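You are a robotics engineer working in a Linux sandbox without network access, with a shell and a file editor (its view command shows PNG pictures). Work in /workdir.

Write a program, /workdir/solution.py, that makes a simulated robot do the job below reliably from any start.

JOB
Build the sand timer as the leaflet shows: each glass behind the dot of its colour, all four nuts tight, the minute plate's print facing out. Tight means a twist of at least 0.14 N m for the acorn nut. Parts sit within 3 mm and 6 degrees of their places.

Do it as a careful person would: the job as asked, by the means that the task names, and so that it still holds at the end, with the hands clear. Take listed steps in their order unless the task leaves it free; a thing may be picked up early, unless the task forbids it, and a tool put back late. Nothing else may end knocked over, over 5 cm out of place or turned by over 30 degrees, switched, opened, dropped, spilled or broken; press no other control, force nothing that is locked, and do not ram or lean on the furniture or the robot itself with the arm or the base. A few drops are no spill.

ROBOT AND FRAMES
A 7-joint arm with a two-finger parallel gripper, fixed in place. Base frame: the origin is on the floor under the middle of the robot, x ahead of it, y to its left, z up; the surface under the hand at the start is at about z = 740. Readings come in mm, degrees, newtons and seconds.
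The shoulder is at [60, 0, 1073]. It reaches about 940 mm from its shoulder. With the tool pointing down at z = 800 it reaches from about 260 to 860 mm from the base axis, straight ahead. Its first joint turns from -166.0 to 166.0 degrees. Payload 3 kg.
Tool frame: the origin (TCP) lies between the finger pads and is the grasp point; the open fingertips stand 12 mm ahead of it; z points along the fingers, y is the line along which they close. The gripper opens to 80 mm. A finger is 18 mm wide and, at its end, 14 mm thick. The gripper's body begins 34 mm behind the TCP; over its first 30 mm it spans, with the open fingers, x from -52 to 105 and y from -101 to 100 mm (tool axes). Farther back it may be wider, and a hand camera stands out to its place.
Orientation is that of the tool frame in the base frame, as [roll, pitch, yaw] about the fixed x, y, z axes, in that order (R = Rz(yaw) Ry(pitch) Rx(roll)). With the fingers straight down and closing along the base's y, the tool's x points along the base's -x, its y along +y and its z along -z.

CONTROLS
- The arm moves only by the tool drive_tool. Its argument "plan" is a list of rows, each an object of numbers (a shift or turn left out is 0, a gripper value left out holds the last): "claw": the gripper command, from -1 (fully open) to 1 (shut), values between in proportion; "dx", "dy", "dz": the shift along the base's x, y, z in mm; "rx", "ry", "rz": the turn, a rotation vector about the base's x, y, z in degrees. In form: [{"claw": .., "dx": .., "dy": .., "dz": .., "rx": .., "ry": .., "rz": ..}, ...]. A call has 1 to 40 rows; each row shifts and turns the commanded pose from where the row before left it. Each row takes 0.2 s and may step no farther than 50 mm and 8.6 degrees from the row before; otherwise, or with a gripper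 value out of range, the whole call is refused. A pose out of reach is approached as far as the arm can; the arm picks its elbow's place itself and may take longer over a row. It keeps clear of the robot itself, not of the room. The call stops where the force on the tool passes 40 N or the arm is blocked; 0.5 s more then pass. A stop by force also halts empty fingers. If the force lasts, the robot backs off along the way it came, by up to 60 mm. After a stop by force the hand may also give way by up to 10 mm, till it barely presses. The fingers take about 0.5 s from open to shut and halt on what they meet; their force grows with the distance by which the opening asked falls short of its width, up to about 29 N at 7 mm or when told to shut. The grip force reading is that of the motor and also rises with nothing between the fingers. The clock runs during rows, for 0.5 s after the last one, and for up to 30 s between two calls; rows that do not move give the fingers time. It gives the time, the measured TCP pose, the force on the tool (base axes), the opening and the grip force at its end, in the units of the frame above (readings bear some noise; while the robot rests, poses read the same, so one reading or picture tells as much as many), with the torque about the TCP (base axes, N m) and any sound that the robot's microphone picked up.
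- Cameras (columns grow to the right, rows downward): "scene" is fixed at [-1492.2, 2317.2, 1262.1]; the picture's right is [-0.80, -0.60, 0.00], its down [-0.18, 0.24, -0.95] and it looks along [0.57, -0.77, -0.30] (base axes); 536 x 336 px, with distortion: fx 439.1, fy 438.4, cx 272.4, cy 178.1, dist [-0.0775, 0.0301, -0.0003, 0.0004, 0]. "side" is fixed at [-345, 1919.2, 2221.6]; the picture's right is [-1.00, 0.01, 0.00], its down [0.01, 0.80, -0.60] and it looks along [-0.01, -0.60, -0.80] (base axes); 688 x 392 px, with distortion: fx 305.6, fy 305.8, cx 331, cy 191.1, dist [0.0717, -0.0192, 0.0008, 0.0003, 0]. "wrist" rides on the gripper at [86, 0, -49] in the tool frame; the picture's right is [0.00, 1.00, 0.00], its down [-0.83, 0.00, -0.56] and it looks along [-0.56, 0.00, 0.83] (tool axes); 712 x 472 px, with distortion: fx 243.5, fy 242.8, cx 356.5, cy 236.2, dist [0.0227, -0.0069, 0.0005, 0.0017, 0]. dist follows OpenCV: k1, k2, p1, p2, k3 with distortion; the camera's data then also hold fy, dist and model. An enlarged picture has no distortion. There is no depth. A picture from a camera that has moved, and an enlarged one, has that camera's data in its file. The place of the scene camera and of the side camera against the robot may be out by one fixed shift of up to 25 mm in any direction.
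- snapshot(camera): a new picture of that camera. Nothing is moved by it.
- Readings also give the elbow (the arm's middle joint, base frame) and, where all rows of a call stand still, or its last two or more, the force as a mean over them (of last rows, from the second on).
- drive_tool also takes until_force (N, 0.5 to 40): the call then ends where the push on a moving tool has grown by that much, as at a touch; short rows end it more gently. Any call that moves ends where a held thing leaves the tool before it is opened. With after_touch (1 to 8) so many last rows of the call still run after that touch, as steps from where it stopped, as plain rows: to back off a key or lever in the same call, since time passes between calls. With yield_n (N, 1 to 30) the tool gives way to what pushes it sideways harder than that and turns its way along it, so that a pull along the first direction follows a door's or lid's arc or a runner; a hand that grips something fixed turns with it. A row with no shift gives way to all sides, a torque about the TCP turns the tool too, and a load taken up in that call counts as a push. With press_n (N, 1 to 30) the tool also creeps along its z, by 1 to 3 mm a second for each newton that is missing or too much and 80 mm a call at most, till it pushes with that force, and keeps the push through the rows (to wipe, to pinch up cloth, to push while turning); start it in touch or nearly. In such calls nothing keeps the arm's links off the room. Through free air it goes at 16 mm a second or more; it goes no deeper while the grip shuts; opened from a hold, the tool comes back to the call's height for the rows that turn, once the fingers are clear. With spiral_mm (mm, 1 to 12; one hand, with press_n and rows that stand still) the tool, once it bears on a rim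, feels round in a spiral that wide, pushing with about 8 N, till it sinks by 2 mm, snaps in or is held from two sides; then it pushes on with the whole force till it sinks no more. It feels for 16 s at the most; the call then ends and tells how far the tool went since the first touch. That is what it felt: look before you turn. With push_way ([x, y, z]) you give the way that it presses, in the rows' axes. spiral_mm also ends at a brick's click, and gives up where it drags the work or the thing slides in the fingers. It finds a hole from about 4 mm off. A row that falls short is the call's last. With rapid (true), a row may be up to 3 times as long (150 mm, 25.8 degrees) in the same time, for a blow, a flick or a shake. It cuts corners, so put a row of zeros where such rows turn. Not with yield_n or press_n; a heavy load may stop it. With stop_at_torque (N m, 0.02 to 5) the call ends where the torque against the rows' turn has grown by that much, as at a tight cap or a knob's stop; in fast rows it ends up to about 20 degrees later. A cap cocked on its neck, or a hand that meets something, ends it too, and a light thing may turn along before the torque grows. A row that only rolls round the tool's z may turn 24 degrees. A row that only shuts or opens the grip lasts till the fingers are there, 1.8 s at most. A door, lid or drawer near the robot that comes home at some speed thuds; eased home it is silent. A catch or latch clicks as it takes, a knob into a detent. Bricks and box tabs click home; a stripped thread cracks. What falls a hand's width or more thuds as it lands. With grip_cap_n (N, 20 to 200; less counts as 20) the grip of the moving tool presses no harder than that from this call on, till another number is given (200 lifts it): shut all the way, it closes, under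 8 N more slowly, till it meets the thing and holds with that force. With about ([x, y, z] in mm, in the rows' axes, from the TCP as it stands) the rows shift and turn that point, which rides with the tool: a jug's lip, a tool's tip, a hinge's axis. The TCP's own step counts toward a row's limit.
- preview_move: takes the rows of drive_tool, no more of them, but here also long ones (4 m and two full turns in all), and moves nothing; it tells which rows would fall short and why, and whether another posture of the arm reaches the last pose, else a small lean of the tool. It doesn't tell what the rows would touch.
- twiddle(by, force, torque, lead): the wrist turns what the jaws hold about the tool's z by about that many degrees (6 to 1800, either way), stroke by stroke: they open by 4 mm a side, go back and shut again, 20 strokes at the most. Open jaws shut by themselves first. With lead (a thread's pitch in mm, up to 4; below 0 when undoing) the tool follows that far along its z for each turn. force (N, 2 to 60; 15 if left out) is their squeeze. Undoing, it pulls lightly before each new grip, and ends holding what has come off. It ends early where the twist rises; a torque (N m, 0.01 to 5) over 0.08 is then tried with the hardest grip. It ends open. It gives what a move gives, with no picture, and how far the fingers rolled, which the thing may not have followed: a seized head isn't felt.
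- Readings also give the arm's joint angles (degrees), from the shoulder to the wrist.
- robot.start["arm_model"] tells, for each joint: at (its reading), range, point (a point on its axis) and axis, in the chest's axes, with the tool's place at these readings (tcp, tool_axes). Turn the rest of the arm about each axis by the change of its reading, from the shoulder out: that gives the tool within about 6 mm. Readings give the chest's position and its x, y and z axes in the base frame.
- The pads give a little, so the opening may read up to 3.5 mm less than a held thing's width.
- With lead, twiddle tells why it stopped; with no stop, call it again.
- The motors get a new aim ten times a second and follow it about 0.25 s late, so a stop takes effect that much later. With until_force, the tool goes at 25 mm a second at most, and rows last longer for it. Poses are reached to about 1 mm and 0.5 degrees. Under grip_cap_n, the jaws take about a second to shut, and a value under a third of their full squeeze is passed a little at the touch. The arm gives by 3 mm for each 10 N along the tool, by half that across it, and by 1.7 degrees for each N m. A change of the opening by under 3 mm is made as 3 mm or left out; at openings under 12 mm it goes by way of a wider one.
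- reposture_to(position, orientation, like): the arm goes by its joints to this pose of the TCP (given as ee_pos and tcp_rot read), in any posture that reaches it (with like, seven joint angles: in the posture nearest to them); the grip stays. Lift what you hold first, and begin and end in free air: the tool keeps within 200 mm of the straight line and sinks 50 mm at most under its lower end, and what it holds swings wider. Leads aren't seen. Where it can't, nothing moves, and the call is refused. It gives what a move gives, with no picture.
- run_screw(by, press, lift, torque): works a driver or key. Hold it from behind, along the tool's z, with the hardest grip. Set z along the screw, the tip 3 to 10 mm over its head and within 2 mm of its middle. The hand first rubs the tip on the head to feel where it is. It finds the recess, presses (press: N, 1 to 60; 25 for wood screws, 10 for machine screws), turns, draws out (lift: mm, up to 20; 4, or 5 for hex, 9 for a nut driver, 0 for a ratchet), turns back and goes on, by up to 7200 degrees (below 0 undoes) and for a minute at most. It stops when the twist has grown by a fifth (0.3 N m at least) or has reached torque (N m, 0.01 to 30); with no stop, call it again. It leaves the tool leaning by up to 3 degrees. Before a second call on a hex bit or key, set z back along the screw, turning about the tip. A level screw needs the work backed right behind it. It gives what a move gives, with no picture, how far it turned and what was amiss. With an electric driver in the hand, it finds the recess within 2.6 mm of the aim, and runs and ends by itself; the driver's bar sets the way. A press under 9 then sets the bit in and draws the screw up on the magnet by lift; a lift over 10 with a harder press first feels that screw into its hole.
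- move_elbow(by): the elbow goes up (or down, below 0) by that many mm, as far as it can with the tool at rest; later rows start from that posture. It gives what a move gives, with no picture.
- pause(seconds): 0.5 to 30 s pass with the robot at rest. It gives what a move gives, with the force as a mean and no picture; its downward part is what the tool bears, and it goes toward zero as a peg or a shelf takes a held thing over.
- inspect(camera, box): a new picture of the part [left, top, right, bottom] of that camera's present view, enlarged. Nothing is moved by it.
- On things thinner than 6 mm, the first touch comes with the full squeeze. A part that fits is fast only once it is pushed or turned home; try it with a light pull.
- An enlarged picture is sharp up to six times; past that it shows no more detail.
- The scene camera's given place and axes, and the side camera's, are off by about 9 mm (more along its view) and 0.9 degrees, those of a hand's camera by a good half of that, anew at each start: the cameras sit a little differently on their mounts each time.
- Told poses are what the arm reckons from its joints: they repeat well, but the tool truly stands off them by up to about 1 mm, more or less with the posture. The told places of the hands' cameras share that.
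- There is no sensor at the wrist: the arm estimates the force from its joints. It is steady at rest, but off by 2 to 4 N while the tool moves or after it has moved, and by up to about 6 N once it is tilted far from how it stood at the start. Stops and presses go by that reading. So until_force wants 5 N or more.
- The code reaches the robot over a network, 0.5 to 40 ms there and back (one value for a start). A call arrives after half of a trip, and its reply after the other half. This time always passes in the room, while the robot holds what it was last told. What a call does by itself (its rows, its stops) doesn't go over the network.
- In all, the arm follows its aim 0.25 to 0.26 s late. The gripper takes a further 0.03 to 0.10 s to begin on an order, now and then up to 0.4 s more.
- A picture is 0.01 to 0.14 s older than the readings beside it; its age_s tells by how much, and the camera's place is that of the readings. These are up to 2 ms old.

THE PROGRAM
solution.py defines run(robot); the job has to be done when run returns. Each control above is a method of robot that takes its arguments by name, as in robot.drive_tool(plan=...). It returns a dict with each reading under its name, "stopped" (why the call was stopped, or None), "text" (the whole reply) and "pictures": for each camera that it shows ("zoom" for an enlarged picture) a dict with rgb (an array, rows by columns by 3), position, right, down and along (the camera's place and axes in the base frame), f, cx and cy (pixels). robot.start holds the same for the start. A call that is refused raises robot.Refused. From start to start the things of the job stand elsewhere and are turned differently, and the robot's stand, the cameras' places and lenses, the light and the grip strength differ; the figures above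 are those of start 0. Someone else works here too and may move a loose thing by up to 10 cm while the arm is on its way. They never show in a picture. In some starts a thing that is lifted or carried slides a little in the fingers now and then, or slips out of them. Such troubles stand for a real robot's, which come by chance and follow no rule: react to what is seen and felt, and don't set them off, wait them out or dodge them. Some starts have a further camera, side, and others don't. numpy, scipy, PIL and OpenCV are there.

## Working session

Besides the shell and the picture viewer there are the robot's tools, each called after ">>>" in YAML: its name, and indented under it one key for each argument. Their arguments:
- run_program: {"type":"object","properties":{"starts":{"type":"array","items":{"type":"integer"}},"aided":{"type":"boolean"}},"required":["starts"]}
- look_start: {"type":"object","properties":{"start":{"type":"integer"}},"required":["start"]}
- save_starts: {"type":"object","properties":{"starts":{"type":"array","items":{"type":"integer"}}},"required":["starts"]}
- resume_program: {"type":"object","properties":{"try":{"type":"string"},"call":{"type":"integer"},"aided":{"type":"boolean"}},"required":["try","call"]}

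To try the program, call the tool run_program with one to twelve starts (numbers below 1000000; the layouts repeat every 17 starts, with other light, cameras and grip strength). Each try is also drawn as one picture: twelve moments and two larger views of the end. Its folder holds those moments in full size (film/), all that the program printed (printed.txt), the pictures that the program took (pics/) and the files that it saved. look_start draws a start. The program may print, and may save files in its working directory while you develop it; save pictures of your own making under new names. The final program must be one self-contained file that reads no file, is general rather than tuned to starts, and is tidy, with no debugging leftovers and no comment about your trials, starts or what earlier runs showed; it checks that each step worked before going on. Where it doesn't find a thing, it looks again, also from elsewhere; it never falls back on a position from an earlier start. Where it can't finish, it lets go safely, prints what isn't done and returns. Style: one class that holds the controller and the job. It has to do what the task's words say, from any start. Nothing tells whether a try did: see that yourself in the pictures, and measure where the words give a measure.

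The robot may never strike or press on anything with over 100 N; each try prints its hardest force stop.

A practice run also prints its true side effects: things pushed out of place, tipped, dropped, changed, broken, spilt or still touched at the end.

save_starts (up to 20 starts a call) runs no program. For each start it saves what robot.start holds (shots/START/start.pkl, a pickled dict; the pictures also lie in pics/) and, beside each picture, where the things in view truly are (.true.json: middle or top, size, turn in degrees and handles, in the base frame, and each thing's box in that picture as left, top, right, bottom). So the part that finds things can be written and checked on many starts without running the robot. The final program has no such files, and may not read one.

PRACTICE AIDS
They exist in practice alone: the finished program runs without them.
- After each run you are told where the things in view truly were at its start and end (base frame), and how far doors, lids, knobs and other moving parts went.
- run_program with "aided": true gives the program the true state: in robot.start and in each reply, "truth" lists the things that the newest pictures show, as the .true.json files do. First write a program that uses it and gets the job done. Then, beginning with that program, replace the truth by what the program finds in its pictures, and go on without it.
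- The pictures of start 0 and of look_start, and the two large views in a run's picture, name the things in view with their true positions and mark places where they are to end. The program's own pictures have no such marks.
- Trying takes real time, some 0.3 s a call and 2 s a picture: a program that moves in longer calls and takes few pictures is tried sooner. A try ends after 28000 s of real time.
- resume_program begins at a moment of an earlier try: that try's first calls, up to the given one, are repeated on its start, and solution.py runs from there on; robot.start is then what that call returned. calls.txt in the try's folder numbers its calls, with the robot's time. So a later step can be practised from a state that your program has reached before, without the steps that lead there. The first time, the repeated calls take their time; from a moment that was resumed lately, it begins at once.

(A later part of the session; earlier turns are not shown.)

```bash
cd /workdir; cat src/i_job*
```

```text
# ---------------------------------------------------------------- the job

TABLE = 740.0
NUT_TORQUE, NUT_PITCH, NUT_START = 0.2, 1.0, 5.3
# The leaflet's steps: the kind of part, its colour, its foot's place on the base, and how far it slides in.
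STEPS = ([("seat", "wood", (x, 0, 14), 8) for x in POCKETS]
         + [("glass", None, (x, 0, 19.5), 14.5) for x in POCKETS]
         + [("cap", "steel", (x, 0, 102.5), 12) for x in POCKETS]
         + [("spindle", "wood", (x, y, DECK), ROD_TIP - DECK) for x, y in RODS]
         + [("top", "walnut", (0, 0, TOP_SEAT), ROD_TIP - TOP_SEAT)]
         + [("nut", "yellow", (x, y, TOP_SEAT + 11.7), 1.5) for x, y in RODS]
         + [("plate", "ivory", (0, SLOT_Y, DECK - SLOT_DEPTH), SLOT_DEPTH + 1)])
# The plate goes in leaning, so that the edge of one face leads into the slot.
PLATE_LEAN = shift(z=4) @ turn(x=5) @ shift(z=-4)
TRIAL_OFFSETS = (0, 0), (0, 0), (1.2, 0), (-1.2, 0), (0, 1.2), (0, -1.2), (1, 1), (-1, -1), (1, -1), (-1, 1)
TILES = [(x, y, x + 360, y + 240) for x in (0, 352) for y in (0, 232)]


def camera_pose(picture):
    pose = shift(*picture["position"])
    pose[:3, :3] = Rotation.from_matrix(np.c_[picture["right"], picture["down"], picture["along"]]).as_matrix()
    return pose


def rows_between(start, goal, step):
    change = difference(start, goal)
    count = int(np.ceil(max(np.linalg.norm(change[:3]) / step, np.linalg.norm(change[3:]) / 8, 1e-6)))
    return [dict(zip(("dx", "dy", "dz", "rx", "ry", "rz"), (change / count).tolist()))] * count


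class TimerBuilder:
    """Controls the arm and its camera, keeps track of the table, and works through the leaflet.

    A step that goes wrong raises RuntimeError; the hand then backs out and the job goes on from what is known.
    """

    def __init__(self, robot):
        self.robot, self.arm = robot, read_arm(robot.start)
        self.read(robot.start)
        self.aim, self.exit_height = self.tool, None
        picture = robot.start["pictures"]["wrist"]
        self.focal, self.centre = picture["f"], np.array([picture["cx"], picture["cy"]])
        self.size, self.tint = np.array(picture["rgb"].shape[1::-1]), table_tint(picture["rgb"])
        self.mount, self.correction = inverse(self.tool) @ camera_pose(picture), np.eye(4)
        self.table, self.bearing = TABLE, None
        self.base = self.leaflet = self.held = self.walls = self.area = self.fixtures = None
        self.surveyed, self.loose, self.pegs = False, [], []
        self.steps = [SimpleNamespace(kind=kind, colour=colour, pose=shift(*place), entry=entry,
                                      placed=False, tight=False, done=False) for kind, colour, place, entry in STEPS]

    # -------- moving

    def read(self, reading):
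        self.reading, self.gap = reading, reading["finger_gap"]
        self.tool = shift(*reading["ee_pos"])
        self.tool[:3, :3] = Rotation.from_euler("xyz", reading["tcp_rot"], degrees=True).as_matrix()

    def command(self, control, goal, **arguments):
        """Runs a control that is to end at a goal, and tells whether it got there."""
        self.read(control(**arguments))
        self.aim = self.tool if self.reading["stopped"] or goal is None else goal
        if self.held and self.gap < 1:
            kind, self.held, self.surveyed = self.held.kind, None, False
            raise RuntimeError(f"the {kind} has slipped out of the fingers")
        return not self.reading["stopped"]

    def drive(self, rows, goal, **options):
        for first in range(0, len(rows), 40):
            if not self.command(self.robot.drive_tool, goal, plan=rows[first:first + 40], **options):
                return False
        return True

    def move(self, *goals, step=45, gap=None):
        """Goes through free air to each goal in turn, in straight lines."""
        rows = [] if gap is None else [{"claw": 1 - gap / 40}]
        for start, goal in zip((self.aim,) + goals, goals):
            rows += rows_between(start, goal, step) + [{"dx": 0}]
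        if not self.drive(rows, goals[-1]):
            raise RuntimeError(f"a move was stopped: {self.reading['stopped']}")

    def feel(self, goal, step=1.5, force=6):
        """Goes toward a goal till the tool touches something, and tells whether it did."""
        return not self.drive(rows_between(self.aim, goal, step), goal, until_force=force)

    def grip(self, gap):
        self.drive([{"claw": 1 - gap / 40}], self.aim)

    def fly(self, goal, splits=2):
        """Swings the arm from one high pose to another."""
        joints = postures(self.arm, [goal])[0][0]
        turns = Rotation.from_matrix(goal[:3, :3]).as_euler("xyz", degrees=True)
        try:
            if not self.command(self.robot.reposture_to, goal, position=goal[:3, 3].tolist(),
                                orientation=turns.tolist(), like=joints.tolist()):
                raise RuntimeError(f"a swing was stopped: {self.reading['stopped']}")
        except self.robot.Refused:
            if not splits:
                raise
            halfway = forward(self.arm, (joints[None] + self.reading["joint angles"]) / 2)[0][0]
            self.fly(gate_of(self.arm, self.table, halfway), splits - 1)
            self.fly(goal, splits - 1)

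    def enter(self, way, gap=None):
        """Goes by a way's gate to the pose straight over its end."""
        self.leave()
        self.fly(way.gate)
        self.exit_height = way.lifted[2, 3]
        self.move(way.lifted, gap=gap)

    def carry(self, way, goal):
        """Brings the held part to a pose over a way's end: low and straight, or by the gates where that is blocked."""
        path = None
        if self.exit_height is not None:
            path = low_path(self.arm, self.scene(), np.array(self.reading["joint angles"]), self.aim, goal,
                            self.gap, load_of(self.held.kind, self.held.hold))
        if path:
            self.move(path[0])
            self.exit_height = max(self.exit_height, way.lifted[2, 3])
            if not self.drive([row for pair in zip(path, path[1:]) for row in rows_between(*pair, 40)], goal):
                raise RuntimeError(f"a move was stopped: {self.reading['stopped']}")
            self.exit_height = way.lifted[2, 3]
        else:
            self.enter(way)
            self.move(goal)

    def leave(self):
        """Backs straight up out of the work, and on to its gate."""
        if self.exit_height is not None:
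            lifted = shift(z=max(0, self.exit_height - self.aim[2, 3])) @ self.aim
            self.move(lifted, gate_of(self.arm, self.table, lifted))
            self.exit_height = None

    # -------- looking

    def view(self, boxes):
        pictures = [self.robot.inspect(camera="wrist", box=[int(v) for v in box])["pictures"]["zoom"] for box in boxes]
        rgb, focal, centre = stitch(pictures)
        view = SimpleNamespace(rgb=np.nan_to_num(rgb).round().astype(np.uint8), hidden=np.isnan(rgb[..., 0]), focal=focal,
                               centre=centre, pose=camera_pose(pictures[0]) @ self.correction, table=self.tint)
        hide_hand(view, self.tool, self.gap, 6 if self.base is None else 1)
        return view

    def look(self, points, margin):
        """An enlarged view of some points and what lies within a margin of them."""
        camera = SimpleNamespace(pose=self.tool @ self.mount @ self.correction, focal=self.focal, centre=self.centre)
        pixels = np.clip(project(camera, points[:, None] + margin * np.r_[np.eye(3), -np.eye(3)])[0].reshape(-1, 2), 0, self.size)
        half = np.clip((np.ptp(pixels, axis=0) / self.size).max(), 1 / 6, 1) * self.size / 2
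        middle = np.clip((pixels.min(0) + pixels.max(0)) / 2, half, self.size - half)
        return self.view([(*middle - half, *middle + half)])

    def hide_held(self, view):
        if self.held:
            hide(view, [apply(self.tool @ self.held.hold, solid) for solid in SOLIDS[self.held.kind]])
        return view

    def tour(self, stations, look):
        """What look gives at each of some high tool poses that is in reach."""
        self.leave()
        views = []
        for station, reached in zip(stations, postures(self.arm, stations)[1]):
            if reached:
                self.fly(station)
                self.move(station)
                views.append(look())
        return views

    def panorama(self, near, far):
        """Views of the table from stations at some angles to its middle, near the robot and far from it."""
        stations = ([turn(z=self.bearing + a) @ shift(420, 0, self.table + 310) @ pointing(180) for a in near]
                    + [turn(z=self.bearing + a) @ shift(660, 0, self.table + 260) @ pointing(0, 30) for a in far])
        return self.tour(stations, lambda: self.view(TILES))

    def face_table(self):
        """Finds the heading in which the table lies."""
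        views = [self.view([(0, 0, *self.size)])]
        for _ in range(2):
            places = cell_points(np.argwhere(seen_through(views, self.table))[:, ::-1])
            places = places[np.linalg.norm(places, axis=1) < 560]
            self.bearing = heading(unit(places).mean(0) if len(places) else self.tool[:2, 3])
            views += self.panorama([0], [])

    def calibrate_on_base(self, views):
        """Finds the base, and by it how the camera truly sits on the hand; the views are set right to suit."""
        base, colours = find_base(views, self.table)
        if base is None:
            raise RuntimeError("the base was not found")
        stations = [shift(*base[:2, 3], self.table + z) @ pointing(heading(base[:3, 3]) + yaw, tilt) @ shift(x=back)
                    for yaw, tilt, z, back in ((0, 25, 260, 0), (75, 10, 200, 20), (180, 0, 250, 70), (250, 15, 210, 10))]
        close = self.tour(stations, lambda: self.look(apply(base, BASE_CLOUD[BASE_CLOUD[:, 2] == DECK]), 8))
        correction, base, misfit = calibrate(close + crop(views, base[:3, 3] + [0, 0, 50], 135, 6), base)
        if misfit > 2:
            raise RuntimeError("the views of the base do not agree")
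        self.correction, self.base, self.table = correction, base, base[2, 3]
        for view in views:
            view.pose = view.pose @ correction
        for step, colour in zip([step for step in self.steps if step.kind == "glass"], colours):
            step.colour = colour

    def survey(self):
        """Looks over the whole table for the parts still wanted, and again from elsewhere if some are missing."""
        self.grip(0)
        if self.bearing is None:
            self.face_table()
        play = np.random.uniform(-6, 6) if self.area is not None else 0
        views = self.panorama(np.array([-30, 0, 30]) + play, np.array([27, 0, -24]) + play)
        if self.base is None:
            self.calibrate_on_base(views)
        else:
            self.find_base_again(views)
        if not self.take_stock(views):
            self.take_stock(views + self.panorama([-15, 15], [40, 13, -12]))
        self.surveyed = True

    def take_stock(self, views):
        """Maps the table from some views, and tells whether all parts were found."""
        bare = seen_through(views, self.table + 3)
        outline = find_table(bare)
        self.walls, self.area = find_walls(outline), morph(cells_within(outline), cv2.MORPH_ERODE, 15)
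        leaflet = find_leaflet(views, self.table, self.area & ~bare)
        self.leaflet = self.leaflet if leaflet is None else leaflet
        if self.leaflet is not None:
            self.area &= ~cells_within(apply(self.leaflet, corners((-215, 215), (-3, 300), (0,))))
        area = self.area & ~cells_within(apply(self.base, BASE_CLOUD))
        wanted = [(step.kind, step.colour) for step in self.steps if not step.placed]
        self.loose = find_parts(views, self.table, area, wanted)
        self.pegs += [apply(part.pose, PEG_CLOUD) for part in self.loose
                      if part.kind == "spindle" and is_upright(part) and part.pose[2, 3] > self.table + 4]
        self.fixtures = find_fixtures(area & ~bare, self.loose, self.table)
        return len(self.loose) == len(wanted) and self.leaflet is not None

    def fit_base(self, views, guess, reach):
        """The base's pose within reach of a guess, and its match."""
        edges, guess = timer_edges([step for step in self.steps if step.placed]), shift(z=self.table - guess[2, 3]) @ guess
        guesses = [search(views, edges, guess @ turn(z=a), grid_shifts(reach, 1.5), 1.5) for a in (0, -2, 2, -4, 4)]
        pose = max(guesses, key=lambda entry: entry[1])[0]
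        pose = refine(views, edges, pose, np.eye(6)[[0, 1, 2, 5]], (2, 1.5, 1, 0.6, 0.4, 0.4))
        return pose, match(views, edges, pose, 0.5)

    def find_base_again(self, views):
        for guess in (self.base, None):
            guess = find_base(views, self.table)[0] if guess is None else guess
            if guess is not None:
                pose, score = self.fit_base(crop(views, guess[:3, 3], 135), guess, 12)
                if score > 0.55:
                    self.base = pose
                    return
        raise RuntimeError("the base was not found again")

    def sight_base(self, reach):
        """Sets the base's pose right from where the hand is."""
        shapes = [BASE_CLOUD[BASE_CLOUD[:, 2] == DECK]] + [apply(step.pose, CLOUDS["top"]) for step in self.steps
                                                           if step.placed and step.kind == "top"]
        view = self.hide_held(self.look(apply(self.base, np.vstack(shapes)), reach))
        pose, score = self.fit_base([view], self.base, reach)
        if score < 0.5:
            self.surveyed = False
            raise RuntimeError("the base is not where it was")
        self.base = pose

    def sight_rod(self, step):
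        """Sets the base's place right by the end of the rod that a nut is to go on."""
        rod = self.base @ shift(*step.pose[:2, 3])
        views = [self.hide_held(self.look(apply(rod, [[0, 0, ROD_TIP]]), 12))]
        pose = refine(views, tip_edges, search(views, tip_edges, rod, grid_shifts(1.2, 0.2), 0.2)[0], LEVEL[:2], (0.3, 0.2))
        if match(views, tip_edges, pose, 0.2) > 0.6:
            self.base = pose @ inverse(rod) @ self.base

    def sight(self, part, reach):
        """Sets a loose part's pose right from where the hand is, and tells whether it is turned as was thought."""
        found = relocate(self.look(apply(part.pose, CLOUDS[part.kind]), reach + 8), part, reach, self.table)
        if found.score < 0.5:
            self.surveyed = False
            raise RuntimeError(f"the {part.kind} is not where it was")
        turned = np.linalg.norm(difference(part.pose, found.pose)[3:])
        part.pose = found.pose
        return turned < 15

    def sight_held(self):
        """Sets right how the held part sits in the fingers."""
        part = self.held
        view = self.look(apply(self.tool @ part.hold, CLOUDS[part.kind]), 10)
        part.hold = inverse(self.tool) @ locate_held(view, part.kind, self.tool, part.hold)
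< truncated lines 285-399 >
...)[0] - 1)
        for distance in (30, 48, 70, 100, 140):
            if best[0] > -16 - 0.1 * distance:
                break
            for a in range(0, 360, 30):
                goal = shift(*apply(turn(z=a), [distance, 0, 0])) @ start
                if room(scene, np.array(between(start, goal, 12)), body).min() > least:
                    self.base = goal
                    plan = self.carrying_way(start) and self.plan_next()
                    self.base = start
                    if plan and plan.merit - 0.1 * distance > best[0]:
                        best = plan.merit - 0.1 * distance, goal
        return best[1]

    def carrying_way(self, other):
        """The way to a grip on the top's waist that the arm can keep while the timer shifts to another pose."""
        grips = np.array([pose for group in grasps(SimpleNamespace(kind="top", pose=shift(z=TOP_SEAT)))[:3] for pose in group])
        grips = grips[postures(self.arm, other @ grips)[1]]
        return route(self.arm, self.scene(), self.base @ grips, opening("top"), FINGER[0])

    # -------- handling

    def take(self, way):
        """Picks a loose part up, looking at it twice on the way down."""
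        part = way.part
        grasp = inverse(part.pose) @ way.pose
        if part.kind == "top":
            # Once held, the top hides the base.
            self.visit_top(self.carrying_way(self.base))
        self.enter(way, way.gap)
        if not self.sight(part, 12):
            return
        self.move(shift(z=22) @ part.pose @ grasp)
        if not self.sight(part, 4):
            return
        self.move(shift(z=14) @ part.pose @ grasp, step=10)
        if self.feel(part.pose @ grasp, 3, 7) and self.tool[2, 3] > (part.pose @ grasp)[2, 3] + 2.5:
            self.surveyed = False
            raise RuntimeError(f"the hand met something over the {part.kind}")
        self.grip(0)
        if not 0.5 * WIDTHS[part.kind] < self.gap < (WIDTHS[part.kind] + 1.5 if is_upright(part) else way.gap - 8):
            self.grip(way.gap)
            self.surveyed = False
            raise RuntimeError(f"the fingers missed the {part.kind}")
        way.pose = self.aim
        part.hold, part.way, self.held = hold_of(part, self.tool), way, part
        self.loose = [other for other in self.loose if other is not part]
        self.move(shift(z=45 if part.kind == "spindle" else 20) @ self.aim, step=12)

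    def release(self):
        part, self.held = self.held, None
        self.grip(max(WIDTHS[part.kind] + 10, self.gap + 8))
        self.move(shift(z=30) @ self.aim, step=15)

    def set_down(self):
        """Leaves the held part on a free spot, upright if the hold allows, or else where it was taken from."""
        part, scene = self.held, self.scene()
        self.sight_held()
        rests = standing_rests(self.arm, scene, part.kind) + lying_rests(self.arm, scene, part.kind)
        ways = (route_to(self.arm, scene, part.kind, part.hold, poses) for poses in rests)
        way = next(filter(None, ways), part.way)
        self.carry(way, shift(z=25) @ way.pose)
        if not self.feel(shift(z=5) @ way.pose, 4):
            self.feel(shift(z=-4) @ way.pose)
        if self.tool[2, 3] > way.pose[2, 3] + 9 and way is not part.way:
            self.fixtures = np.vstack([self.fixtures, apply(self.tool @ part.hold, CLOUDS[part.kind])])
            raise RuntimeError(f"the {part.kind} met something over its spot")
        part.pose = come_to_rest(part.kind, self.tool @ part.hold)
        self.release()
        self.loose.append(part)
        self.surveyed &= way is not part.way

    def install(self, way):
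        """Brings the held part into its place, and lets go only once it has gone in."""
        part = self.held
        goal = inverse(self.base) @ way.pose @ part.hold
        step = min(self.steps_for(part), key=lambda step: np.linalg.norm(step.pose[:3, 3] - goal[:3, 3]))
        self.carry(way, way.lifted)
        if part.kind != "top":
            self.sight_base(12)
        self.sight_held()
        for x, y in TRIAL_OFFSETS:
            self.move(shift(z=step.entry + 10) @ self.placing(goal))
            if part.kind == "nut":
                self.sight_rod(step)
            elif part.kind != "top":
                self.sight_base(3)
            self.sight_held()
            target = self.placing(goal @ shift(x, y))
            if (self.lower_plate if part.kind == "plate" else self.lower)(step, target):
                break
            self.move(shift(z=target[2, 3] + step.entry + 10 - self.aim[2, 3]) @ self.aim, step=10)
        else:
            self.surveyed = False
            raise RuntimeError(f"the {part.kind} does not go in")
        step.placed, step.way = True, way
        if part.kind == "nut":
            self.held = None
            self.screw(step)
        else:
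            self.release()
        if part.kind != "plate":
            self.confirm(step)

    def placing(self, goal):
        """The tool's pose that puts the held part at a pose on the base, provided that the hand has room there."""
        target = self.base @ goal @ inverse(self.held.hold)
        if not np.isfinite(comfort(self.arm, self.scene(), [target], self.gap)[0]) or not self.goals(self.held, self.held.hold):
            raise RuntimeError(f"the {self.held.kind} can no longer go in this way")
        return target

    def hover(self, target, height, lead):
        """Brings a point of the held part truly over where it is to be with the tool at a target, and returns the aim."""
        self.move(shift(z=height + 1) @ target, step=4)
        lag = (apply(self.aim @ self.held.hold, lead) - apply(self.tool @ self.held.hold, lead))[:2]
        self.move(shift(*lag, height) @ target)
        return shift(*lag) @ target

    def lower(self, step, target):
        """Lowers the held part by touch, and tells whether it has come to rest as deep as it should."""
        target = self.hover(target, step.entry + 3, [0, 0, 0])
        if step.kind == "spindle" and not self.feel(shift(z=step.entry - 8) @ target):
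            self.feel(shift(z=8) @ target, 5, 8)
        self.sink(target)
        for radius in (2, 2.7):
            if step.kind != "spindle" and self.tool[2, 3] > target[2, 3] + 2.5:
                # Stirred under a light push, a part that has caught on a rim slips off it.
                middle = shift(z=self.tool[2, 3] - target[2, 3] - 1.5) @ target
                self.move(*(shift(*apply(turn(z=a), [radius, 0, 0])) @ middle for a in range(0, 361, 45)), middle, step=1.1)
                self.sink(target)
        # A spindle that binds far down its rod slides the rest of the way once it is let go.
        return -2.5 < self.tool[2, 3] - target[2, 3] < (60 if step.kind == "spindle" else 2.5)

    def sink(self, target):
        """Feels down to a target, and again after each touch for as long as that gains depth."""
        height = np.inf
        while target[2, 3] + 2.5 < self.tool[2, 3] < height - 1.5:
            height = self.tool[2, 3]
            self.feel(shift(z=-5) @ target)

    def lower_plate(self, step, target):
        """Draws the plate's leading corner across the slot as it sinks, and tells whether it has gone in."""
        part = self.held
        target = self.hover(target, step.entry + 3, [-65 * held_end(part.hold), 0, 0])
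        rise = self.sight_edge()
        sweep = (2, 2), (2, -1), (-2, -3), (0, -4)
        self.move(*(shift(*side * self.base[:2, 1], step.entry + z) @ target for side, z in sweep), step=0.7)
        self.feel(shift(z=-10) @ target)
        if self.sight_edge() > rise + 3.3:
            # Beside the slot, the deck has swung it level in the fingers.
            pads, pose = apply(self.tool, [0, 0, PAD]), self.tool @ part.hold
            pitch = np.degrees(np.arcsin(pose[2, 0]))
            part.hold = inverse(self.tool) @ shift(*pads) @ turn(*pitch * pose[:3, 1]) @ shift(*-pads) @ pose
            return False
        if not -6 < self.tool[2, 3] - target[2, 3] < 2.5:
            return False
        self.move(self.aim @ part.hold @ inverse(PLATE_LEAN) @ inverse(part.hold), step=1)
        return True

    def screw(self, step):
        """Turns the nut between the fingers down till the twist has twice risen to what is asked."""
        stops = 0
        for by in (360, 1800, 1080, 720, 720):
            self.command(self.robot.twiddle, None, by=by, force=15, torque=NUT_TORQUE, lead=NUT_PITCH)
            reason = self.reading["stopped"] or ""
            stops = stops + 1 if "torque asked" in reason or "too hard" in reason else 0
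            offset = self.sight_fitted(step) if self.gap > WIDTHS["nut"] else None
            if stops == 2 or offset is None:
                break
            self.base = shift(*offset[:2]) @ self.base
            self.move(self.nut_grip(step, offset[2]), step=3)
        step.tight = stops == 2
        self.grip(opening("nut"))
        self.move(shift(z=35) @ self.aim, step=15)

    def nut_grip(self, step, rise):
        """The tool's pose, turned as it is, round a nut that stands so high over its place."""
        return shift(*apply(self.base @ step.pose, [0, 0, max(rise, 0)])) @ pinch(TIPS["nut"], heading(self.aim[:3, 0]), 0)

    def confirm(self, step):
        """Counts a step as done if its part is seen in place and tight, and as yet to begin if the part is not there."""
        self.sight_base(12)
        offset = self.sight_fitted(step)
        step.placed = offset is not None and np.linalg.norm(offset[:2 if step.kind == "nut" else 3]) < 3
        if not step.placed:
            self.surveyed = False
            raise RuntimeError(f"the {step.kind} is not seen in its place")
        step.rise = offset[2]
        step.done = step.kind != "nut" or step.tight and step.rise < 1.5

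    def finish(self, step):
        """Goes back to a part that is on the base, to check it and bring it fully home."""
        if step.kind == "plate":
            self.push_plate(step)
            return
        self.enter(step.way, opening(step.kind))
        self.confirm(step)
        if not step.done:
            grip = self.nut_grip(step, step.rise)
            self.move(shift(z=20) @ grip)
            self.feel(grip, 3, 7)
            self.screw(step)
            self.confirm(step)

    def push_plate(self, step):
        """Unless the plate is seen home and upright, slides it along the slot with a finger and draws it upright."""
        seen = self.sight_plate()
        if seen.score < 0.5:
            step.placed = self.surveyed = False
            raise RuntimeError("the plate is not seen in its slot")
        step.done = seen.end == 0 and abs(seen.sway) < 1.5
        if step.done:
            return
        ways = {end: self.push_way(end, seen.out) for end in ([seen.end] if seen.end else [-1, 1])}
        end = max(ways, key=lambda end: ways[end].merit if ways[end] else -np.inf)
        way = ways[end]
        if not way:
            raise RuntimeError("there is no room to push the plate home")
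        self.enter(way, 80)
        self.move(shift(z=30) @ way.pose)
        if self.feel(way.pose, 3, 7):
            raise RuntimeError("the hand met something beside the plate")
        self.feel(shift(*-end * (seen.out + 11) * self.base[:2, 0]) @ way.pose, 2, 6)
        if not seen.end:
            self.move(shift(*-seen.sway * self.base[:2, 1]) @ self.aim, step=1)
        self.move(shift(*end * 12 * self.base[:2, 0]) @ self.aim, step=4)

    def visit_top(self, way):
        """Brings the open hand over the top's place on the timer, and sights the base from there."""
        if not way:
            raise RuntimeError("there is no room over the timer")
        self.enter(way, opening("top"))
        self.sight_base(12)

    def shift_timer(self, goal):
        """Takes the timer by its top's waist and moves it, barely lifted, to another pose on the table."""
        way = self.carrying_way(goal)
        grasp = inverse(self.base) @ way.pose
        self.visit_top(way)
        self.move(shift(z=16) @ self.base @ grasp)
        self.feel(self.base @ grasp, 3, 7)
        self.grip(0)
        try:
            if abs(self.gap - WIDTHS["top"]) > 3:
                raise RuntimeError("the fingers missed the timer's top")
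            self.move(shift(z=5) @ self.aim, shift(z=5) @ goal @ grasp, goal @ grasp, step=6)
        finally:
            self.base = shift(*(self.tool @ inverse(grasp))[:2, 3] - self.base[:2, 3]) @ self.base
            self.grip(opening("top"))
        self.move(shift(z=45) @ self.aim)
        self.sight_base(12)

    # -------- the job

    def advance(self):
        """Does the one thing that brings the job on from its present state."""
        if not self.held:
            self.leave()
        unfinished = [step for step in self.steps if step.placed and not step.done]
        if self.held:
            goals = self.goals(self.held, self.held.hold) if self.surveyed else []
            way = route_to(self.arm, self.scene(), self.held.kind, self.held.hold, goals)
            if way:
                self.install(way)
            else:
                self.set_down()
        elif not self.surveyed:
            self.survey()
        elif unfinished:
            self.finish(unfinished[0])
        elif not self.wanted():
            self.surveyed = False
            raise RuntimeError(f"no {self.due()[0].kind} was found")
        else:
            plan = self.plan_next() or self.plan_clearing()
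            goal = self.plan_shifting() if not plan and self.due()[0].kind in ("nut", "plate") else None
            if plan:
                self.take(plan)
            elif goal is not None:
                self.shift_timer(goal)
            else:
                self.surveyed = False
                raise RuntimeError(f"there is no way to fit a {self.due()[0].kind}")

    def withdraw(self):
        """Sets down whatever is still held, and takes the hand clear."""
        self.leave()
        if self.held:
            self.set_down()
            self.leave()

    def attempt(self, action):
        """Does something, and tells whether it went without trouble."""
        try:
            action()
        except (RuntimeError, self.robot.Refused) as trouble:
            print(f"Trouble: {trouble}")
            return False
        return True

    def run(self):
        moves = troubles = 0
        while self.due() and moves < 24 and troubles < 7:
            done = sum(step.done for step in self.steps)
            troubles += not self.attempt(self.advance)
            moves += 1
            if sum(step.done for step in self.steps) > done:
                moves = troubles = 0
        for _ in range(3):
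            if self.attempt(self.withdraw):
                break
        left = [step.kind for step in self.steps if not step.done]
        print(f"Not done: {', '.join(left)}." if left else "The sand timer is built.")


def run(robot):
    TimerBuilder(robot).run()
```

```bash
cd /workdir; sed -n 283,402p src/i_job.py
```

```text
        view = self.look(apply(self.tool @ part.hold, CLOUDS[part.kind]), 10)
        part.hold = inverse(self.tool) @ locate_held(view, part.kind, self.tool, part.hold)

    def sight_edge(self):
        """How far the held plate's upper edge seems to have risen at its middle."""
        pose = self.tool @ self.held.hold
        return edge_rise(self.look(apply(pose, [[0, 0, HEIGHTS["plate"]]]), 8), pose)

    def sight_fitted(self, step):
        """How far a part is seen to sit from its place on the base, from where the hand is; None if it isn't there."""
        place = self.base @ step.pose
        shifts = grid_shifts(4, 1, np.eye(3)) + [0, 0, 3] if step.kind == "nut" else np.zeros((1, 3))
        return locate_fitted(self.look(apply(place, CLOUDS[step.kind]), 10), step.kind, place, shifts)

    def sight_plate(self):
        """Looks at the timer's front, to see how the plate sits in its slot."""
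        scene = self.scene()
        stations = ([self.base @ shift(0, SLOT_Y - ahead, 175) @ pointing(yaw) for yaw in range(-150, -29, 30)] for ahead in (60, 25, -10))
        way = next(filter(None, (route(self.arm, scene, poses, 80, FINGER[0]) for poses in stations)), None)
        if not way:
            raise RuntimeError("the timer's front can't be looked at")
        self.enter(way, 80)
        self.sight_base(12)
        return locate_in_slot(self.look(apply(self.base, corners((-125, 125), (SLOT_Y,), (DECK, 60))), 5), self.base)

    # -------- planning

    def scene(self, without=(), timer=True):
        """What the hand has to keep clear of; a plan made with the hand empty keeps some room to spare."""
        clouds = [self.fixtures, *self.pegs] + [apply(part.pose, CLOUDS[part.kind]) for part in self.loose
                                                if all(part is not other for other in without)]
        if self.leaflet is not None:
            clouds.append(apply(self.leaflet, LEAFLET_CLOUD))
        if timer:
            clouds.append(apply(self.base, BASE_CLOUD))
            clouds += [apply(self.base @ step.pose, CLOUDS[step.kind]) for step in self.steps[:-1] if step.placed]
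        points = np.vstack(clouds)
        return SimpleNamespace(points=points, tree=KDTree(points), walls=self.walls, table=self.table, area=self.area,
                               spare=0.0 if self.held else 1.5)

    def due(self):
        """The steps that the leaflet allows next."""
        left = [step for step in self.steps if not step.done]
        return [step for step in left if step.kind == left[0].kind]

    def steps_for(self, part):
        return [step for step in self.due() if (step.kind, step.colour) == (part.kind, part.colour)]

    def goals(self, part, hold):
        """The poses on the base to which a part may be brought next, given how it is held."""
        steps = self.steps_for(part)
        if part.kind == "plate":
            end = held_end(hold)
            poses = [plate_in_slot(end, out) for out in (36, 44, 50) if steps and self.push_way(end, out)]
            return [self.base @ pose @ turn(y=-0.7 * end) @ PLATE_LEAN for pose in poses]
        if hold[2, 2] > -0.85:
            return []
        if part.kind == "nut":
            squared = (np.abs(apply(hold, [[0, 0, 0], [0, 0, 28]]) - [[0, 0, 14], [0, 0, -14]]) < [2, 2, 3.5]).all()
            return [self.base @ shift(z=NUT_START) @ step.pose @ turn(z=a) for step in steps for a in YAWS if squared]
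        return [self.base @ step.pose @ turn(z=a) for step in steps for a in ((0, 180) if part.kind == "top" else YAWS)]

    def push_way(self, end, out):
        """The way to where a finger can push the plate home from so far out."""
        scene = self.scene()
        homes, starts = (self.base @ push_poses(end, end * x) for x in (SLOT_END - 3, SLOT_END + out + 8))
        merits = comfort(self.arm, scene, homes, 80)
        return route(self.arm, scene, starts[merits > merits.max() - 4], 80, FINGER[0])

    def plan_fitting(self, part, without=()):
        return transfer(self.arm, self.scene([part, *without]), part, grasps(part), opening(part.kind),
                        lambda hold: self.goals(part, hold))

    def plan_moving(self, part, without=()):
        """A way to take a part so that it can be left upright on a free spot, or at least where it is easier to stand up."""
        scene, gap = self.scene([part, *without]), opening(part.kind)
        options = [(grasps(part), gap, poses) for poses in standing_rests(self.arm, scene, part.kind)]
        if not is_upright(part):
            for groups, gap in (grasps(part), gap), (snatches(part), 80 if HEIGHTS[part.kind] > 50 else 50):
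                options += [(groups, gap, poses) for poses in lying_rests(self.arm, scene, part.kind)]
        plans = (transfer(self.arm, scene, part, groups, gap, lambda hold: poses) for groups, gap, poses in options)
        return next(filter(None, plans), None)

    def wanted(self):
        return sorted(filter(self.steps_for, self.loose), key=lambda part: np.linalg.norm(part.pose[:2, 3]))

    def plan_next(self, without=()):
        """A way to take a part that is due: for its place on the base, or else for a spot from where it can go there."""
        plans = [self.plan_fitting(part, without) for part in self.wanted() if is_upright(part)]
        if any(plans):
            return max(filter(None, plans), key=lambda plan: plan.merit)
        for part in self.wanted():
            spots = free_spots(self.arm, self.scene([part, *without]), 45) if part.kind != "plate" else []
            if spots and self.plan_fitting(SimpleNamespace(**{**vars(part), "pose": shift(*spots[0])}), [part, *without]):
                plan = self.plan_moving(part, without)
                if plan:
                    return plan
        return None

    def plan_clearing(self):
        """A way to take a loose part that blocks the next step."""
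        places = [self.base[:3, 3]] + [part.pose[:3, 3] for part in self.wanted()]
        others = [part for part in self.loose if part.kind != "plate" and not self.steps_for(part)]
        others.sort(key=lambda part: np.linalg.norm(places - part.pose[:3, 3], axis=1).min())
        if others and self.plan_next(others):
            needed = list(others)
            for part in reversed(others):
                fewer = [other for other in needed if other is not part]
                needed = fewer if self.plan_next(fewer) else needed
            return next(filter(None, map(self.plan_moving, needed)), None)
        return None

    def plan_shifting(self):
        """The least shift of the timer over the table that makes good room for the next step."""
        start, scene, best = self.base, self.scene(timer=False), (-np.inf, None)
        body = [corners((-105, 105), (-70, 46), (0, 160))]
        least = min(10, room(scene, start[None], body)[0] - 1)
        for distance in (30, 48, 70, 100, 140):
            if best[0] > -16 - 0.1 * distance:
                break
```

```bash
cd /workdir; cat src/a_head.py src/b_geom.py src/c_shapes.py src/g_arm.py
```

```text
"""Builds the sand timer in the leaflet's order, guided by the wrist camera and by touch.

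Lengths are in mm, angles in degrees, and poses are 4 x 4 matrices in the robot's base frame.
"""
from itertools import permutations, product
from types import SimpleNamespace

import cv2
import numpy as np
from scipy.optimize import least_squares
from scipy.spatial import ConvexHull, KDTree
from scipy.spatial.transform import Rotation


# ---------------------------------------------------------------- geometry

def shift(x=0.0, y=0.0, z=0.0):
    pose = np.eye(4)
    pose[:3, 3] = x, y, z
    return pose


def turn(x=0.0, y=0.0, z=0.0):
    """The pose that turns by a rotation vector."""
    pose = np.eye(4)
    pose[:3, :3] = Rotation.from_rotvec([x, y, z], degrees=True).as_matrix()
    return pose


def inverse(pose):
    result = np.eye(4)
    result[:3, :3] = pose[:3, :3].T
    result[:3, 3] = -pose[:3, :3].T @ pose[:3, 3]
    return result


def apply(pose, points):
    return np.asarray(points, float) @ pose[:3, :3].T + pose[:3, 3]


def nudge(pose, step):
    """Shifts a pose by step[:3] and turns it about its own origin by step[3:], in base axes."""
    result = turn(*step[3:]) @ pose
    result[:3, 3] = pose[:3, 3] + step[:3]
    return result


def difference(start, goal):
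    """The step with which nudge leads from start to goal."""
    rotation = Rotation.from_matrix(goal[:3, :3] @ start[:3, :3].T).as_rotvec(degrees=True)
    return np.r_[goal[:3, 3] - start[:3, 3], rotation]


def heading(vector):
    return np.degrees(np.arctan2(vector[1], vector[0]))


def unit(vector):
    return vector / np.maximum(np.linalg.norm(vector, axis=-1, keepdims=True), 1e-9)


def angle_between(a, b):
    return np.degrees(np.arccos(np.clip(unit(np.asarray(a, float)) @ unit(np.asarray(b, float)), -1, 1)))


def corners(xs, ys, zs):
    return np.array(list(product(xs, ys, zs)), float)


def circle_edge(x, y, z, radius, spacing=1.5):
    """Points along a level circle, each with its tangent, as rows of six numbers."""
    a = np.linspace(0, 2 * np.pi, max(12, int(2 * np.pi * radius / spacing)), endpoint=False)
    return np.c_[x + radius * np.cos(a), y + radius * np.sin(a), z + 0 * a, -np.sin(a), np.cos(a), 0 * a]


def line_edge(a, b, spacing=3.0):
    a, b = np.asarray(a, float), np.asarray(b, float)
    count = max(1, int(np.linalg.norm(b - a) / spacing))
    points = a + np.outer((np.arange(count) + 0.5) / count, b - a)
    return np.c_[points, np.tile(unit(b - a), (count, 1))]


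# ---------------------------------------------------------------- the kit

def mirrored(half, length):
    return half + [(r, length - z) for r, z in reversed(half)]


def lathe(profile, rims, rings=(), solid=None):
    """The edges of a turned part, as a function of the eye's place.

    The profile lists (radius, height) from the bottom's middle round to the top's middle. Rims are the indices
    of its sharp corners, rings are further circles, and solid is the part of it that can't be seen through.
    """
    profile = np.array(profile, float)
    raster = np.zeros((1100, 220), np.uint8)
    cv2.fillPoly(raster, [np.round(np.array(solid or profile) * 10 + [0, 20]).astype(np.int32)], 1)
    raster = cv2.erode(raster, np.ones((5, 5), np.uint8))
    slope = unit(np.diff(profile, axis=0))
    normals = np.c_[slope[:, 1], -slope[:, 0]]
    steps = np.r_[np.arange(0.4, 4, 0.4), np.arange(4, 36, 1.0), np.arange(36, 100, 2.5)]

    def edges(eye):
        rows = [circle_edge(0, 0, z, r) for r, z in rings]
        for i, (r, z) in enumerate(profile[1:-1], 1):
            if r > 0:
                rim = circle_edge(0, 0, z, r, 1.2)
                sight = eye - rim[:, :3]
                facing = np.c_[(sight[:, :2] * rim[:, :2]).sum(1) / r, sight[:, 2]] @ normals[i - 1:i + 1].T > 0
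                rows.append(rim[facing.any(1) if i in rims else facing[:, 0] != facing[:, 1]])
        for (r0, z0), (r1, z1), (nr, nz) in zip(profile, profile[1:], normals):
            cosine = (nr * r0 - nz * (eye[2] - z0)) / (nr * np.hypot(*eye[:2]) + 1e-9)
            if nr > 0.1 and abs(cosine) < 1:
                for a in np.radians(heading(eye)) + np.arccos(cosine) * np.array([-1, 1]):
                    c, s = np.cos(a), np.sin(a)
                    rows.append(line_edge([r0 * c, r0 * s, z0], [r1 * c, r1 * s, z1], 1.2))
        rows = np.vstack(rows)
        ray = rows[:, None, :3] + steps[:, None] * unit(eye - rows[:, :3])[:, None]
        column = np.minimum(np.hypot(ray[..., 0], ray[..., 1]) * 10, 219).astype(int)
        return rows[~raster[np.clip(ray[..., 2] * 10 + 20, 0, 1099).astype(int), column].any(1)]

    return edges


def slab_edges(outline, low, high, eye):
    """The edges that an eye sees of a slab whose outline runs counter-clockwise."""
    rows = []
    near, far = (high, low) if eye[2] > (low + high) / 2 else (low, high)
    for a, b in zip(outline, np.roll(outline, -1, 0)):
        rows.append(line_edge([*a, near], [*b, near]))
        if (b - a)[1] * (eye[0] - a[0]) > (b - a)[0] * (eye[1] - a[1]):
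            rows.append(line_edge([*a, far], [*b, far]))
    return np.vstack(rows)


def four_quarters(quarter):
    half = quarter + [(-x, y) for x, y in reversed(quarter)]
    return np.array(half + [(-x, -y) for x, y in half], float)


# The base's frame lies on the table under the middle pocket; x runs along it and -y is its front.
DECK = 22.0
POCKETS = (-46.0, 0.0, 46.0)
RODS = tuple(product((-80.0, 80.0), (-28.0, 28.0)))
TOP_SEAT, ROD_TIP = 118.7, 137.0
DOT_Y, SLOT_Y, SLOT_END, SLOT_DEPTH = -30.0, -57.0, 65.7, 8.0
BASE_OUTLINE = four_quarters([(105, 46), (103.4, 52), (99, 56.4), (93, 58)]) - [0, 12]
TOP_OUTLINE = four_quarters([(94, 37), (92.5, 40.5), (89, 42), (67.5, 42), (64.5, 40.6), (53, 26.5), (50, 25)])
LEAFLET_WIDTH, LEAFLET_LENGTH, LEAFLET_LEAN = 422.0, 300.0, 30.0


def leaflet_edges(eye):
    left, top_left, right, top_right = apply(shift(z=4.5) @ turn(x=-LEAFLET_LEAN), corners(
        (-LEAFLET_WIDTH / 2, LEAFLET_WIDTH / 2), (0,), (0, LEAFLET_LENGTH)))
    return np.vstack([line_edge(left, right, 6), line_edge(left, top_left, 6), line_edge(right, top_right, 6)])


def base_edges(eye):
    """What shows of the base at every stage of the build: its rim, the dots and the slot."""
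    rows = [line_edge([*a, DECK], [*b, DECK]) for a, b in zip(BASE_OUTLINE, np.roll(BASE_OUTLINE, -1, 0))]
    rows += [circle_edge(x, DOT_Y, DECK, 7.5) for x in POCKETS]
    for side in (-1, 1):
        rows.append(line_edge([-64, SLOT_Y + 2 * side, DECK], [64, SLOT_Y + 2 * side, DECK]))
        rows.append(line_edge([side * SLOT_END, SLOT_Y - 1, DECK], [side * SLOT_END, SLOT_Y + 1, DECK], 0.6))
    return np.vstack(rows)


def bare_base_edges(eye):
    rows = [base_edges(eye)] + [circle_edge(x, 0, DECK, 15.6, 2) for x in POCKETS]
    for x, y in RODS:
        across = 2.9 * unit(np.cross(eye - [x, y, 0], [0, 0, 1]))
        rows += [line_edge([x, y, DECK + 3] + side * across, [x, y, ROD_TIP - 12] + side * across, 5) for side in (-1, 1)]
    return np.vstack(rows)


def top_edges(eye):
    face = 12.0 if eye[2] > 6 else 0.0
    holes = [circle_edge(x, 0, face, 9.0) for x in POCKETS] + [circle_edge(x, y, face, 3.8, 1.0) for x, y in RODS]
    return np.vstack([slab_edges(TOP_OUTLINE, 0, 12, eye)] + holes)


def tip_edges(eye):
    """The end of a rod, in a frame on the table under it: the thread's flanks and the narrower flat on top."""
    across = 2.95 * unit(np.cross(eye, [0, 0, 1]))
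    flanks = [line_edge([0, 0, ROD_TIP - 5] + side * across, [0, 0, ROD_TIP - 2] + side * across, 0.4) for side in (-1, 1)]
    flat = circle_edge(0, 0, ROD_TIP, 2, 0.2)
    return np.vstack([flat[flat[:, :2] @ eye[:2] < 0]] + flanks)


def unblocked(rows, eye, steps):
    """The edge points that the boxes round some steps' parts don't hide from an eye."""
    shapes = [apply(step.pose, np.vstack(SOLIDS[step.kind])) for step in steps]
    boxes = np.reshape([(shape.min(0), shape.max(0)) for shape in shapes], (-1, 2, 1, 3))
    shares = (boxes - rows[:, :3]) / (eye - rows[:, :3] + 1e-9)
    enter, leave = shares.min(1).max(-1), shares.max(1).min(-1)
    return rows[~((enter < leave) & (leave > 0)).any(0)]


def timer_edges(steps):
    """The edges that show of the base with the parts of some steps on it, as a function of the eye's place."""
    def edges(eye):
        rows = [unblocked(base_edges(eye), eye, steps)]
        if any(step.kind == "top" for step in steps):
            top = top_edges(eye - [0, 0, TOP_SEAT]) + [0, 0, TOP_SEAT, 0, 0, 0]
            rows.append(unblocked(top, eye, [step for step in steps if step.kind == "nut"]))
        return np.vstack(rows)

    return edges


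def plate_edges(eye):
    """The plate's frame lies on the middle of its lower edge, with the print toward -y."""
    face = np.copysign(1.5, eye[1])
    rows = [line_edge([-65, y, 32], [65, y, 32]) for y in (-1.5, 1.5)]
    for x in (-65, 65):
        rows += [line_edge([x, face, 9], [x, face, 32], 1), line_edge([x, -1.5, 32], [x, 1.5, 32], 1)]
    return np.vstack(rows)


GLASS_HALF = [(0, 0), (9, 0), (10, 1), (10, 15), (15, 20), (17.1, 25), (17.1, 30), (14.3, 37.5), (8.3, 43.5), (6.8, 47.4)]
PROFILES = {
    "seat": [(0, 0), (13.5, 0), (15.08, 1.5), (15.08, 20), (12.1, 20), (10.6, 18.5), (10.6, 5), (0, 5)],
    "glass": mirrored(GLASS_HALF, 95),
    "cap": [(0, 12), (10.6, 12), (10.6, 1.5), (12.1, 0), (13.58, 0), (13.58, 14.2), (12.8, 15), (8.05, 15), (8.05, 24.5), (5.5, 27), (0, 27)],
    "spindle": mirrored([(0, 20), (3.6, 20), (3.6, 1.5), (5, 0), (9.08, 0), (9.08, 12), (6.6, 15), (8.6, 19), (6.6, 23), (9.08, 38)], 96),
    "nut": [(0, 10), (3, 10), (3, 0.6), (3.6, 0), (10.1, 0), (11.1, 1), (11.1, 14.1), (5, 16.5), (6.55, 20), (5, 25), (0, 28)],
}
EDGES = {
    "seat": lathe(PROFILES["seat"], rims=(3, 4, 5)),
    "glass": lathe(PROFILES["glass"], rims=(5, 6, 8, 11), rings=((17.1, 65), (17.1, 70)),
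                   solid=GLASS_HALF[:7] + [(0.5, 36), (0.5, 43.5), (8.3, 43.5), (6.8, 47.5), (8.3, 51.5), (0, 51.5)]),
    "cap": lathe(PROFILES["cap"], rims=(2, 4, 5, 8, 9)),
    "spindle": lathe(PROFILES["spindle"], rims=(2, 4, 15, 17)),
    "nut": lathe(PROFILES["nut"], rims=(2, 4, 6, 9)),
    "top": top_edges,
    "plate": plate_edges,
}
HEIGHTS = {kind: max(z for _, z in profile) for kind, profile in PROFILES.items()} | {"top": 12, "plate": 32}
RADII = {kind: max(r for r, _ in profile) for kind, profile in PROFILES.items()}
SOLIDS = {kind: [np.vstack([circle_edge(0, 0, z, max(r, 0.1), 4)[:, :3] for r, z in pair]) for pair in zip(profile, profile[1:])]
          for kind, profile in PROFILES.items()}
SOLIDS["top"] = [corners((-94, -56), (-42, 42), (0, 12)), corners((-56, 56), (-25, 25), (0, 12)), corners((56, 94), (-42, 42), (0, 12))]
SOLIDS["plate"] = [corners((-65, 65), (-1.5, 1.5), (0, 32))]

# ---------------------------------------------------------------- the arm

DOWN = np.diag([-1.0, 1.0, -1.0, 1.0])


def read_arm(start):
    """The arm's kinematic model, moved into the base frame."""
    model = start["arm_model"]
    chest = shift(*start["chest position"])
    chest[:3, :3] = np.transpose(start["chest axes"])
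    axes = unit(np.array(model["axis"]) @ chest[:3, :3].T)
    tool = shift(*model["tcp"])
    tool[:3, :3] = Rotation.from_matrix(np.transpose(model["tool_axes"])).as_matrix()
    return SimpleNamespace(at=np.array(model["at"]), limits=np.array(model["range"]).T, axes=axes,
                           crosses=np.array([np.cross(np.eye(3), axis) for axis in axes]),
                           points=apply(chest, model["point"]), tool=chest @ tool)


def forward(arm, joints):
    """For rows of joint angles: the tool's poses, and each joint's axis and a point on it."""
    angles = np.radians(joints - arm.at)[..., None, None]
    turns = np.eye(3) + np.sin(angles) * arm.crosses + (1 - np.cos(angles)) * (arm.crosses @ arm.crosses)
    links = np.tile(np.eye(4), joints.shape + (1, 1))
    links[..., :3, :3] = turns
    links[..., :3, 3] = arm.points - (turns @ arm.points[..., None])[..., 0]
    for i in range(1, 7):
        links[:, i] = links[:, i - 1] @ links[:, i]
    axes = (links[..., :3, :3] @ arm.axes[..., None])[..., 0]
    points = (links[..., :3, :3] @ arm.points[..., None])[..., 0] + links[..., :3, 3]
    return links[:, 6] @ arm.tool, axes, points


def solve_arm(arm, poses, joints, rounds, upright=0.0):
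    """Joint angles that reach the poses, found from a guess, and whether each does so within the joints' ranges.

    With upright above zero the elbow is drawn to stand over the line from the shoulder to the wrist.
    """
    joints = np.array(joints, float)
    for _ in range(rounds):
        tool, axes, points = forward(arm, joints)
        rotation = Rotation.from_matrix(poses[:, :3, :3] @ tool[:, :3, :3].transpose(0, 2, 1)).as_rotvec()
        error = np.c_[(poses[:, :3, 3] - tool[:, :3, 3]) / 400, rotation]
        slopes = np.concatenate([np.cross(axes, tool[:, None, :3, 3] - points) / 400, axes], 2)
        damping = (1e-4 + 0.05 * (error ** 2).sum(1))[:, None, None] * np.eye(6)
        solver = slopes @ np.linalg.inv(slopes.transpose(0, 2, 1) @ slopes + damping)
        pull = -upright * np.radians(joints) * [0, 0, 1, 0, 0.1, 0, 0]
        error -= (pull[:, None] @ slopes)[:, 0]
        joints += np.clip(np.degrees(pull + (solver @ error[..., None])[..., 0]), -25, 25)
        joints[:, 3] = np.maximum(joints[:, 3], 31)
    tool = forward(arm, joints)[0]
    reached = (np.abs(tool - poses)[:, :3].reshape(-1, 12) < np.tile([0.01, 0.01, 0.01, 1.0], 3)).all(1)
    return joints, reached & ((joints > arm.limits[0] + 2) & (joints < arm.limits[1] - 2)).all(1)


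def postures(arm, poses):
    """The usual posture, elbow up, for each of some tool poses, and whether it is in reach."""
    poses = np.asarray(poses)
    joints = np.tile([0.0, 25, 0, 105, 0, 50, 0], (len(poses), 1))
    joints[:, 0] = heading((poses[:, :3, 3] - 200 * poses[:, :3, 2] - arm.points[0]).T)
    tool = forward(arm, joints)[0]
    relative = tool[:, :3, :3].transpose(0, 2, 1) @ poses[:, :3, :3]
    joints[:, 6] = np.degrees(np.arctan2(relative[:, 1, 0] - relative[:, 0, 1], relative[:, 0, 0] + relative[:, 1, 1]))
    joints = solve_arm(arm, poses, joints, 16, upright=0.5)[0]
    middle = arm.limits[:, 6].mean()
    joints[:, 6] = (joints[:, 6] - middle + 180) % 360 - 180 + middle
    return solve_arm(arm, poses, joints, 6)
```

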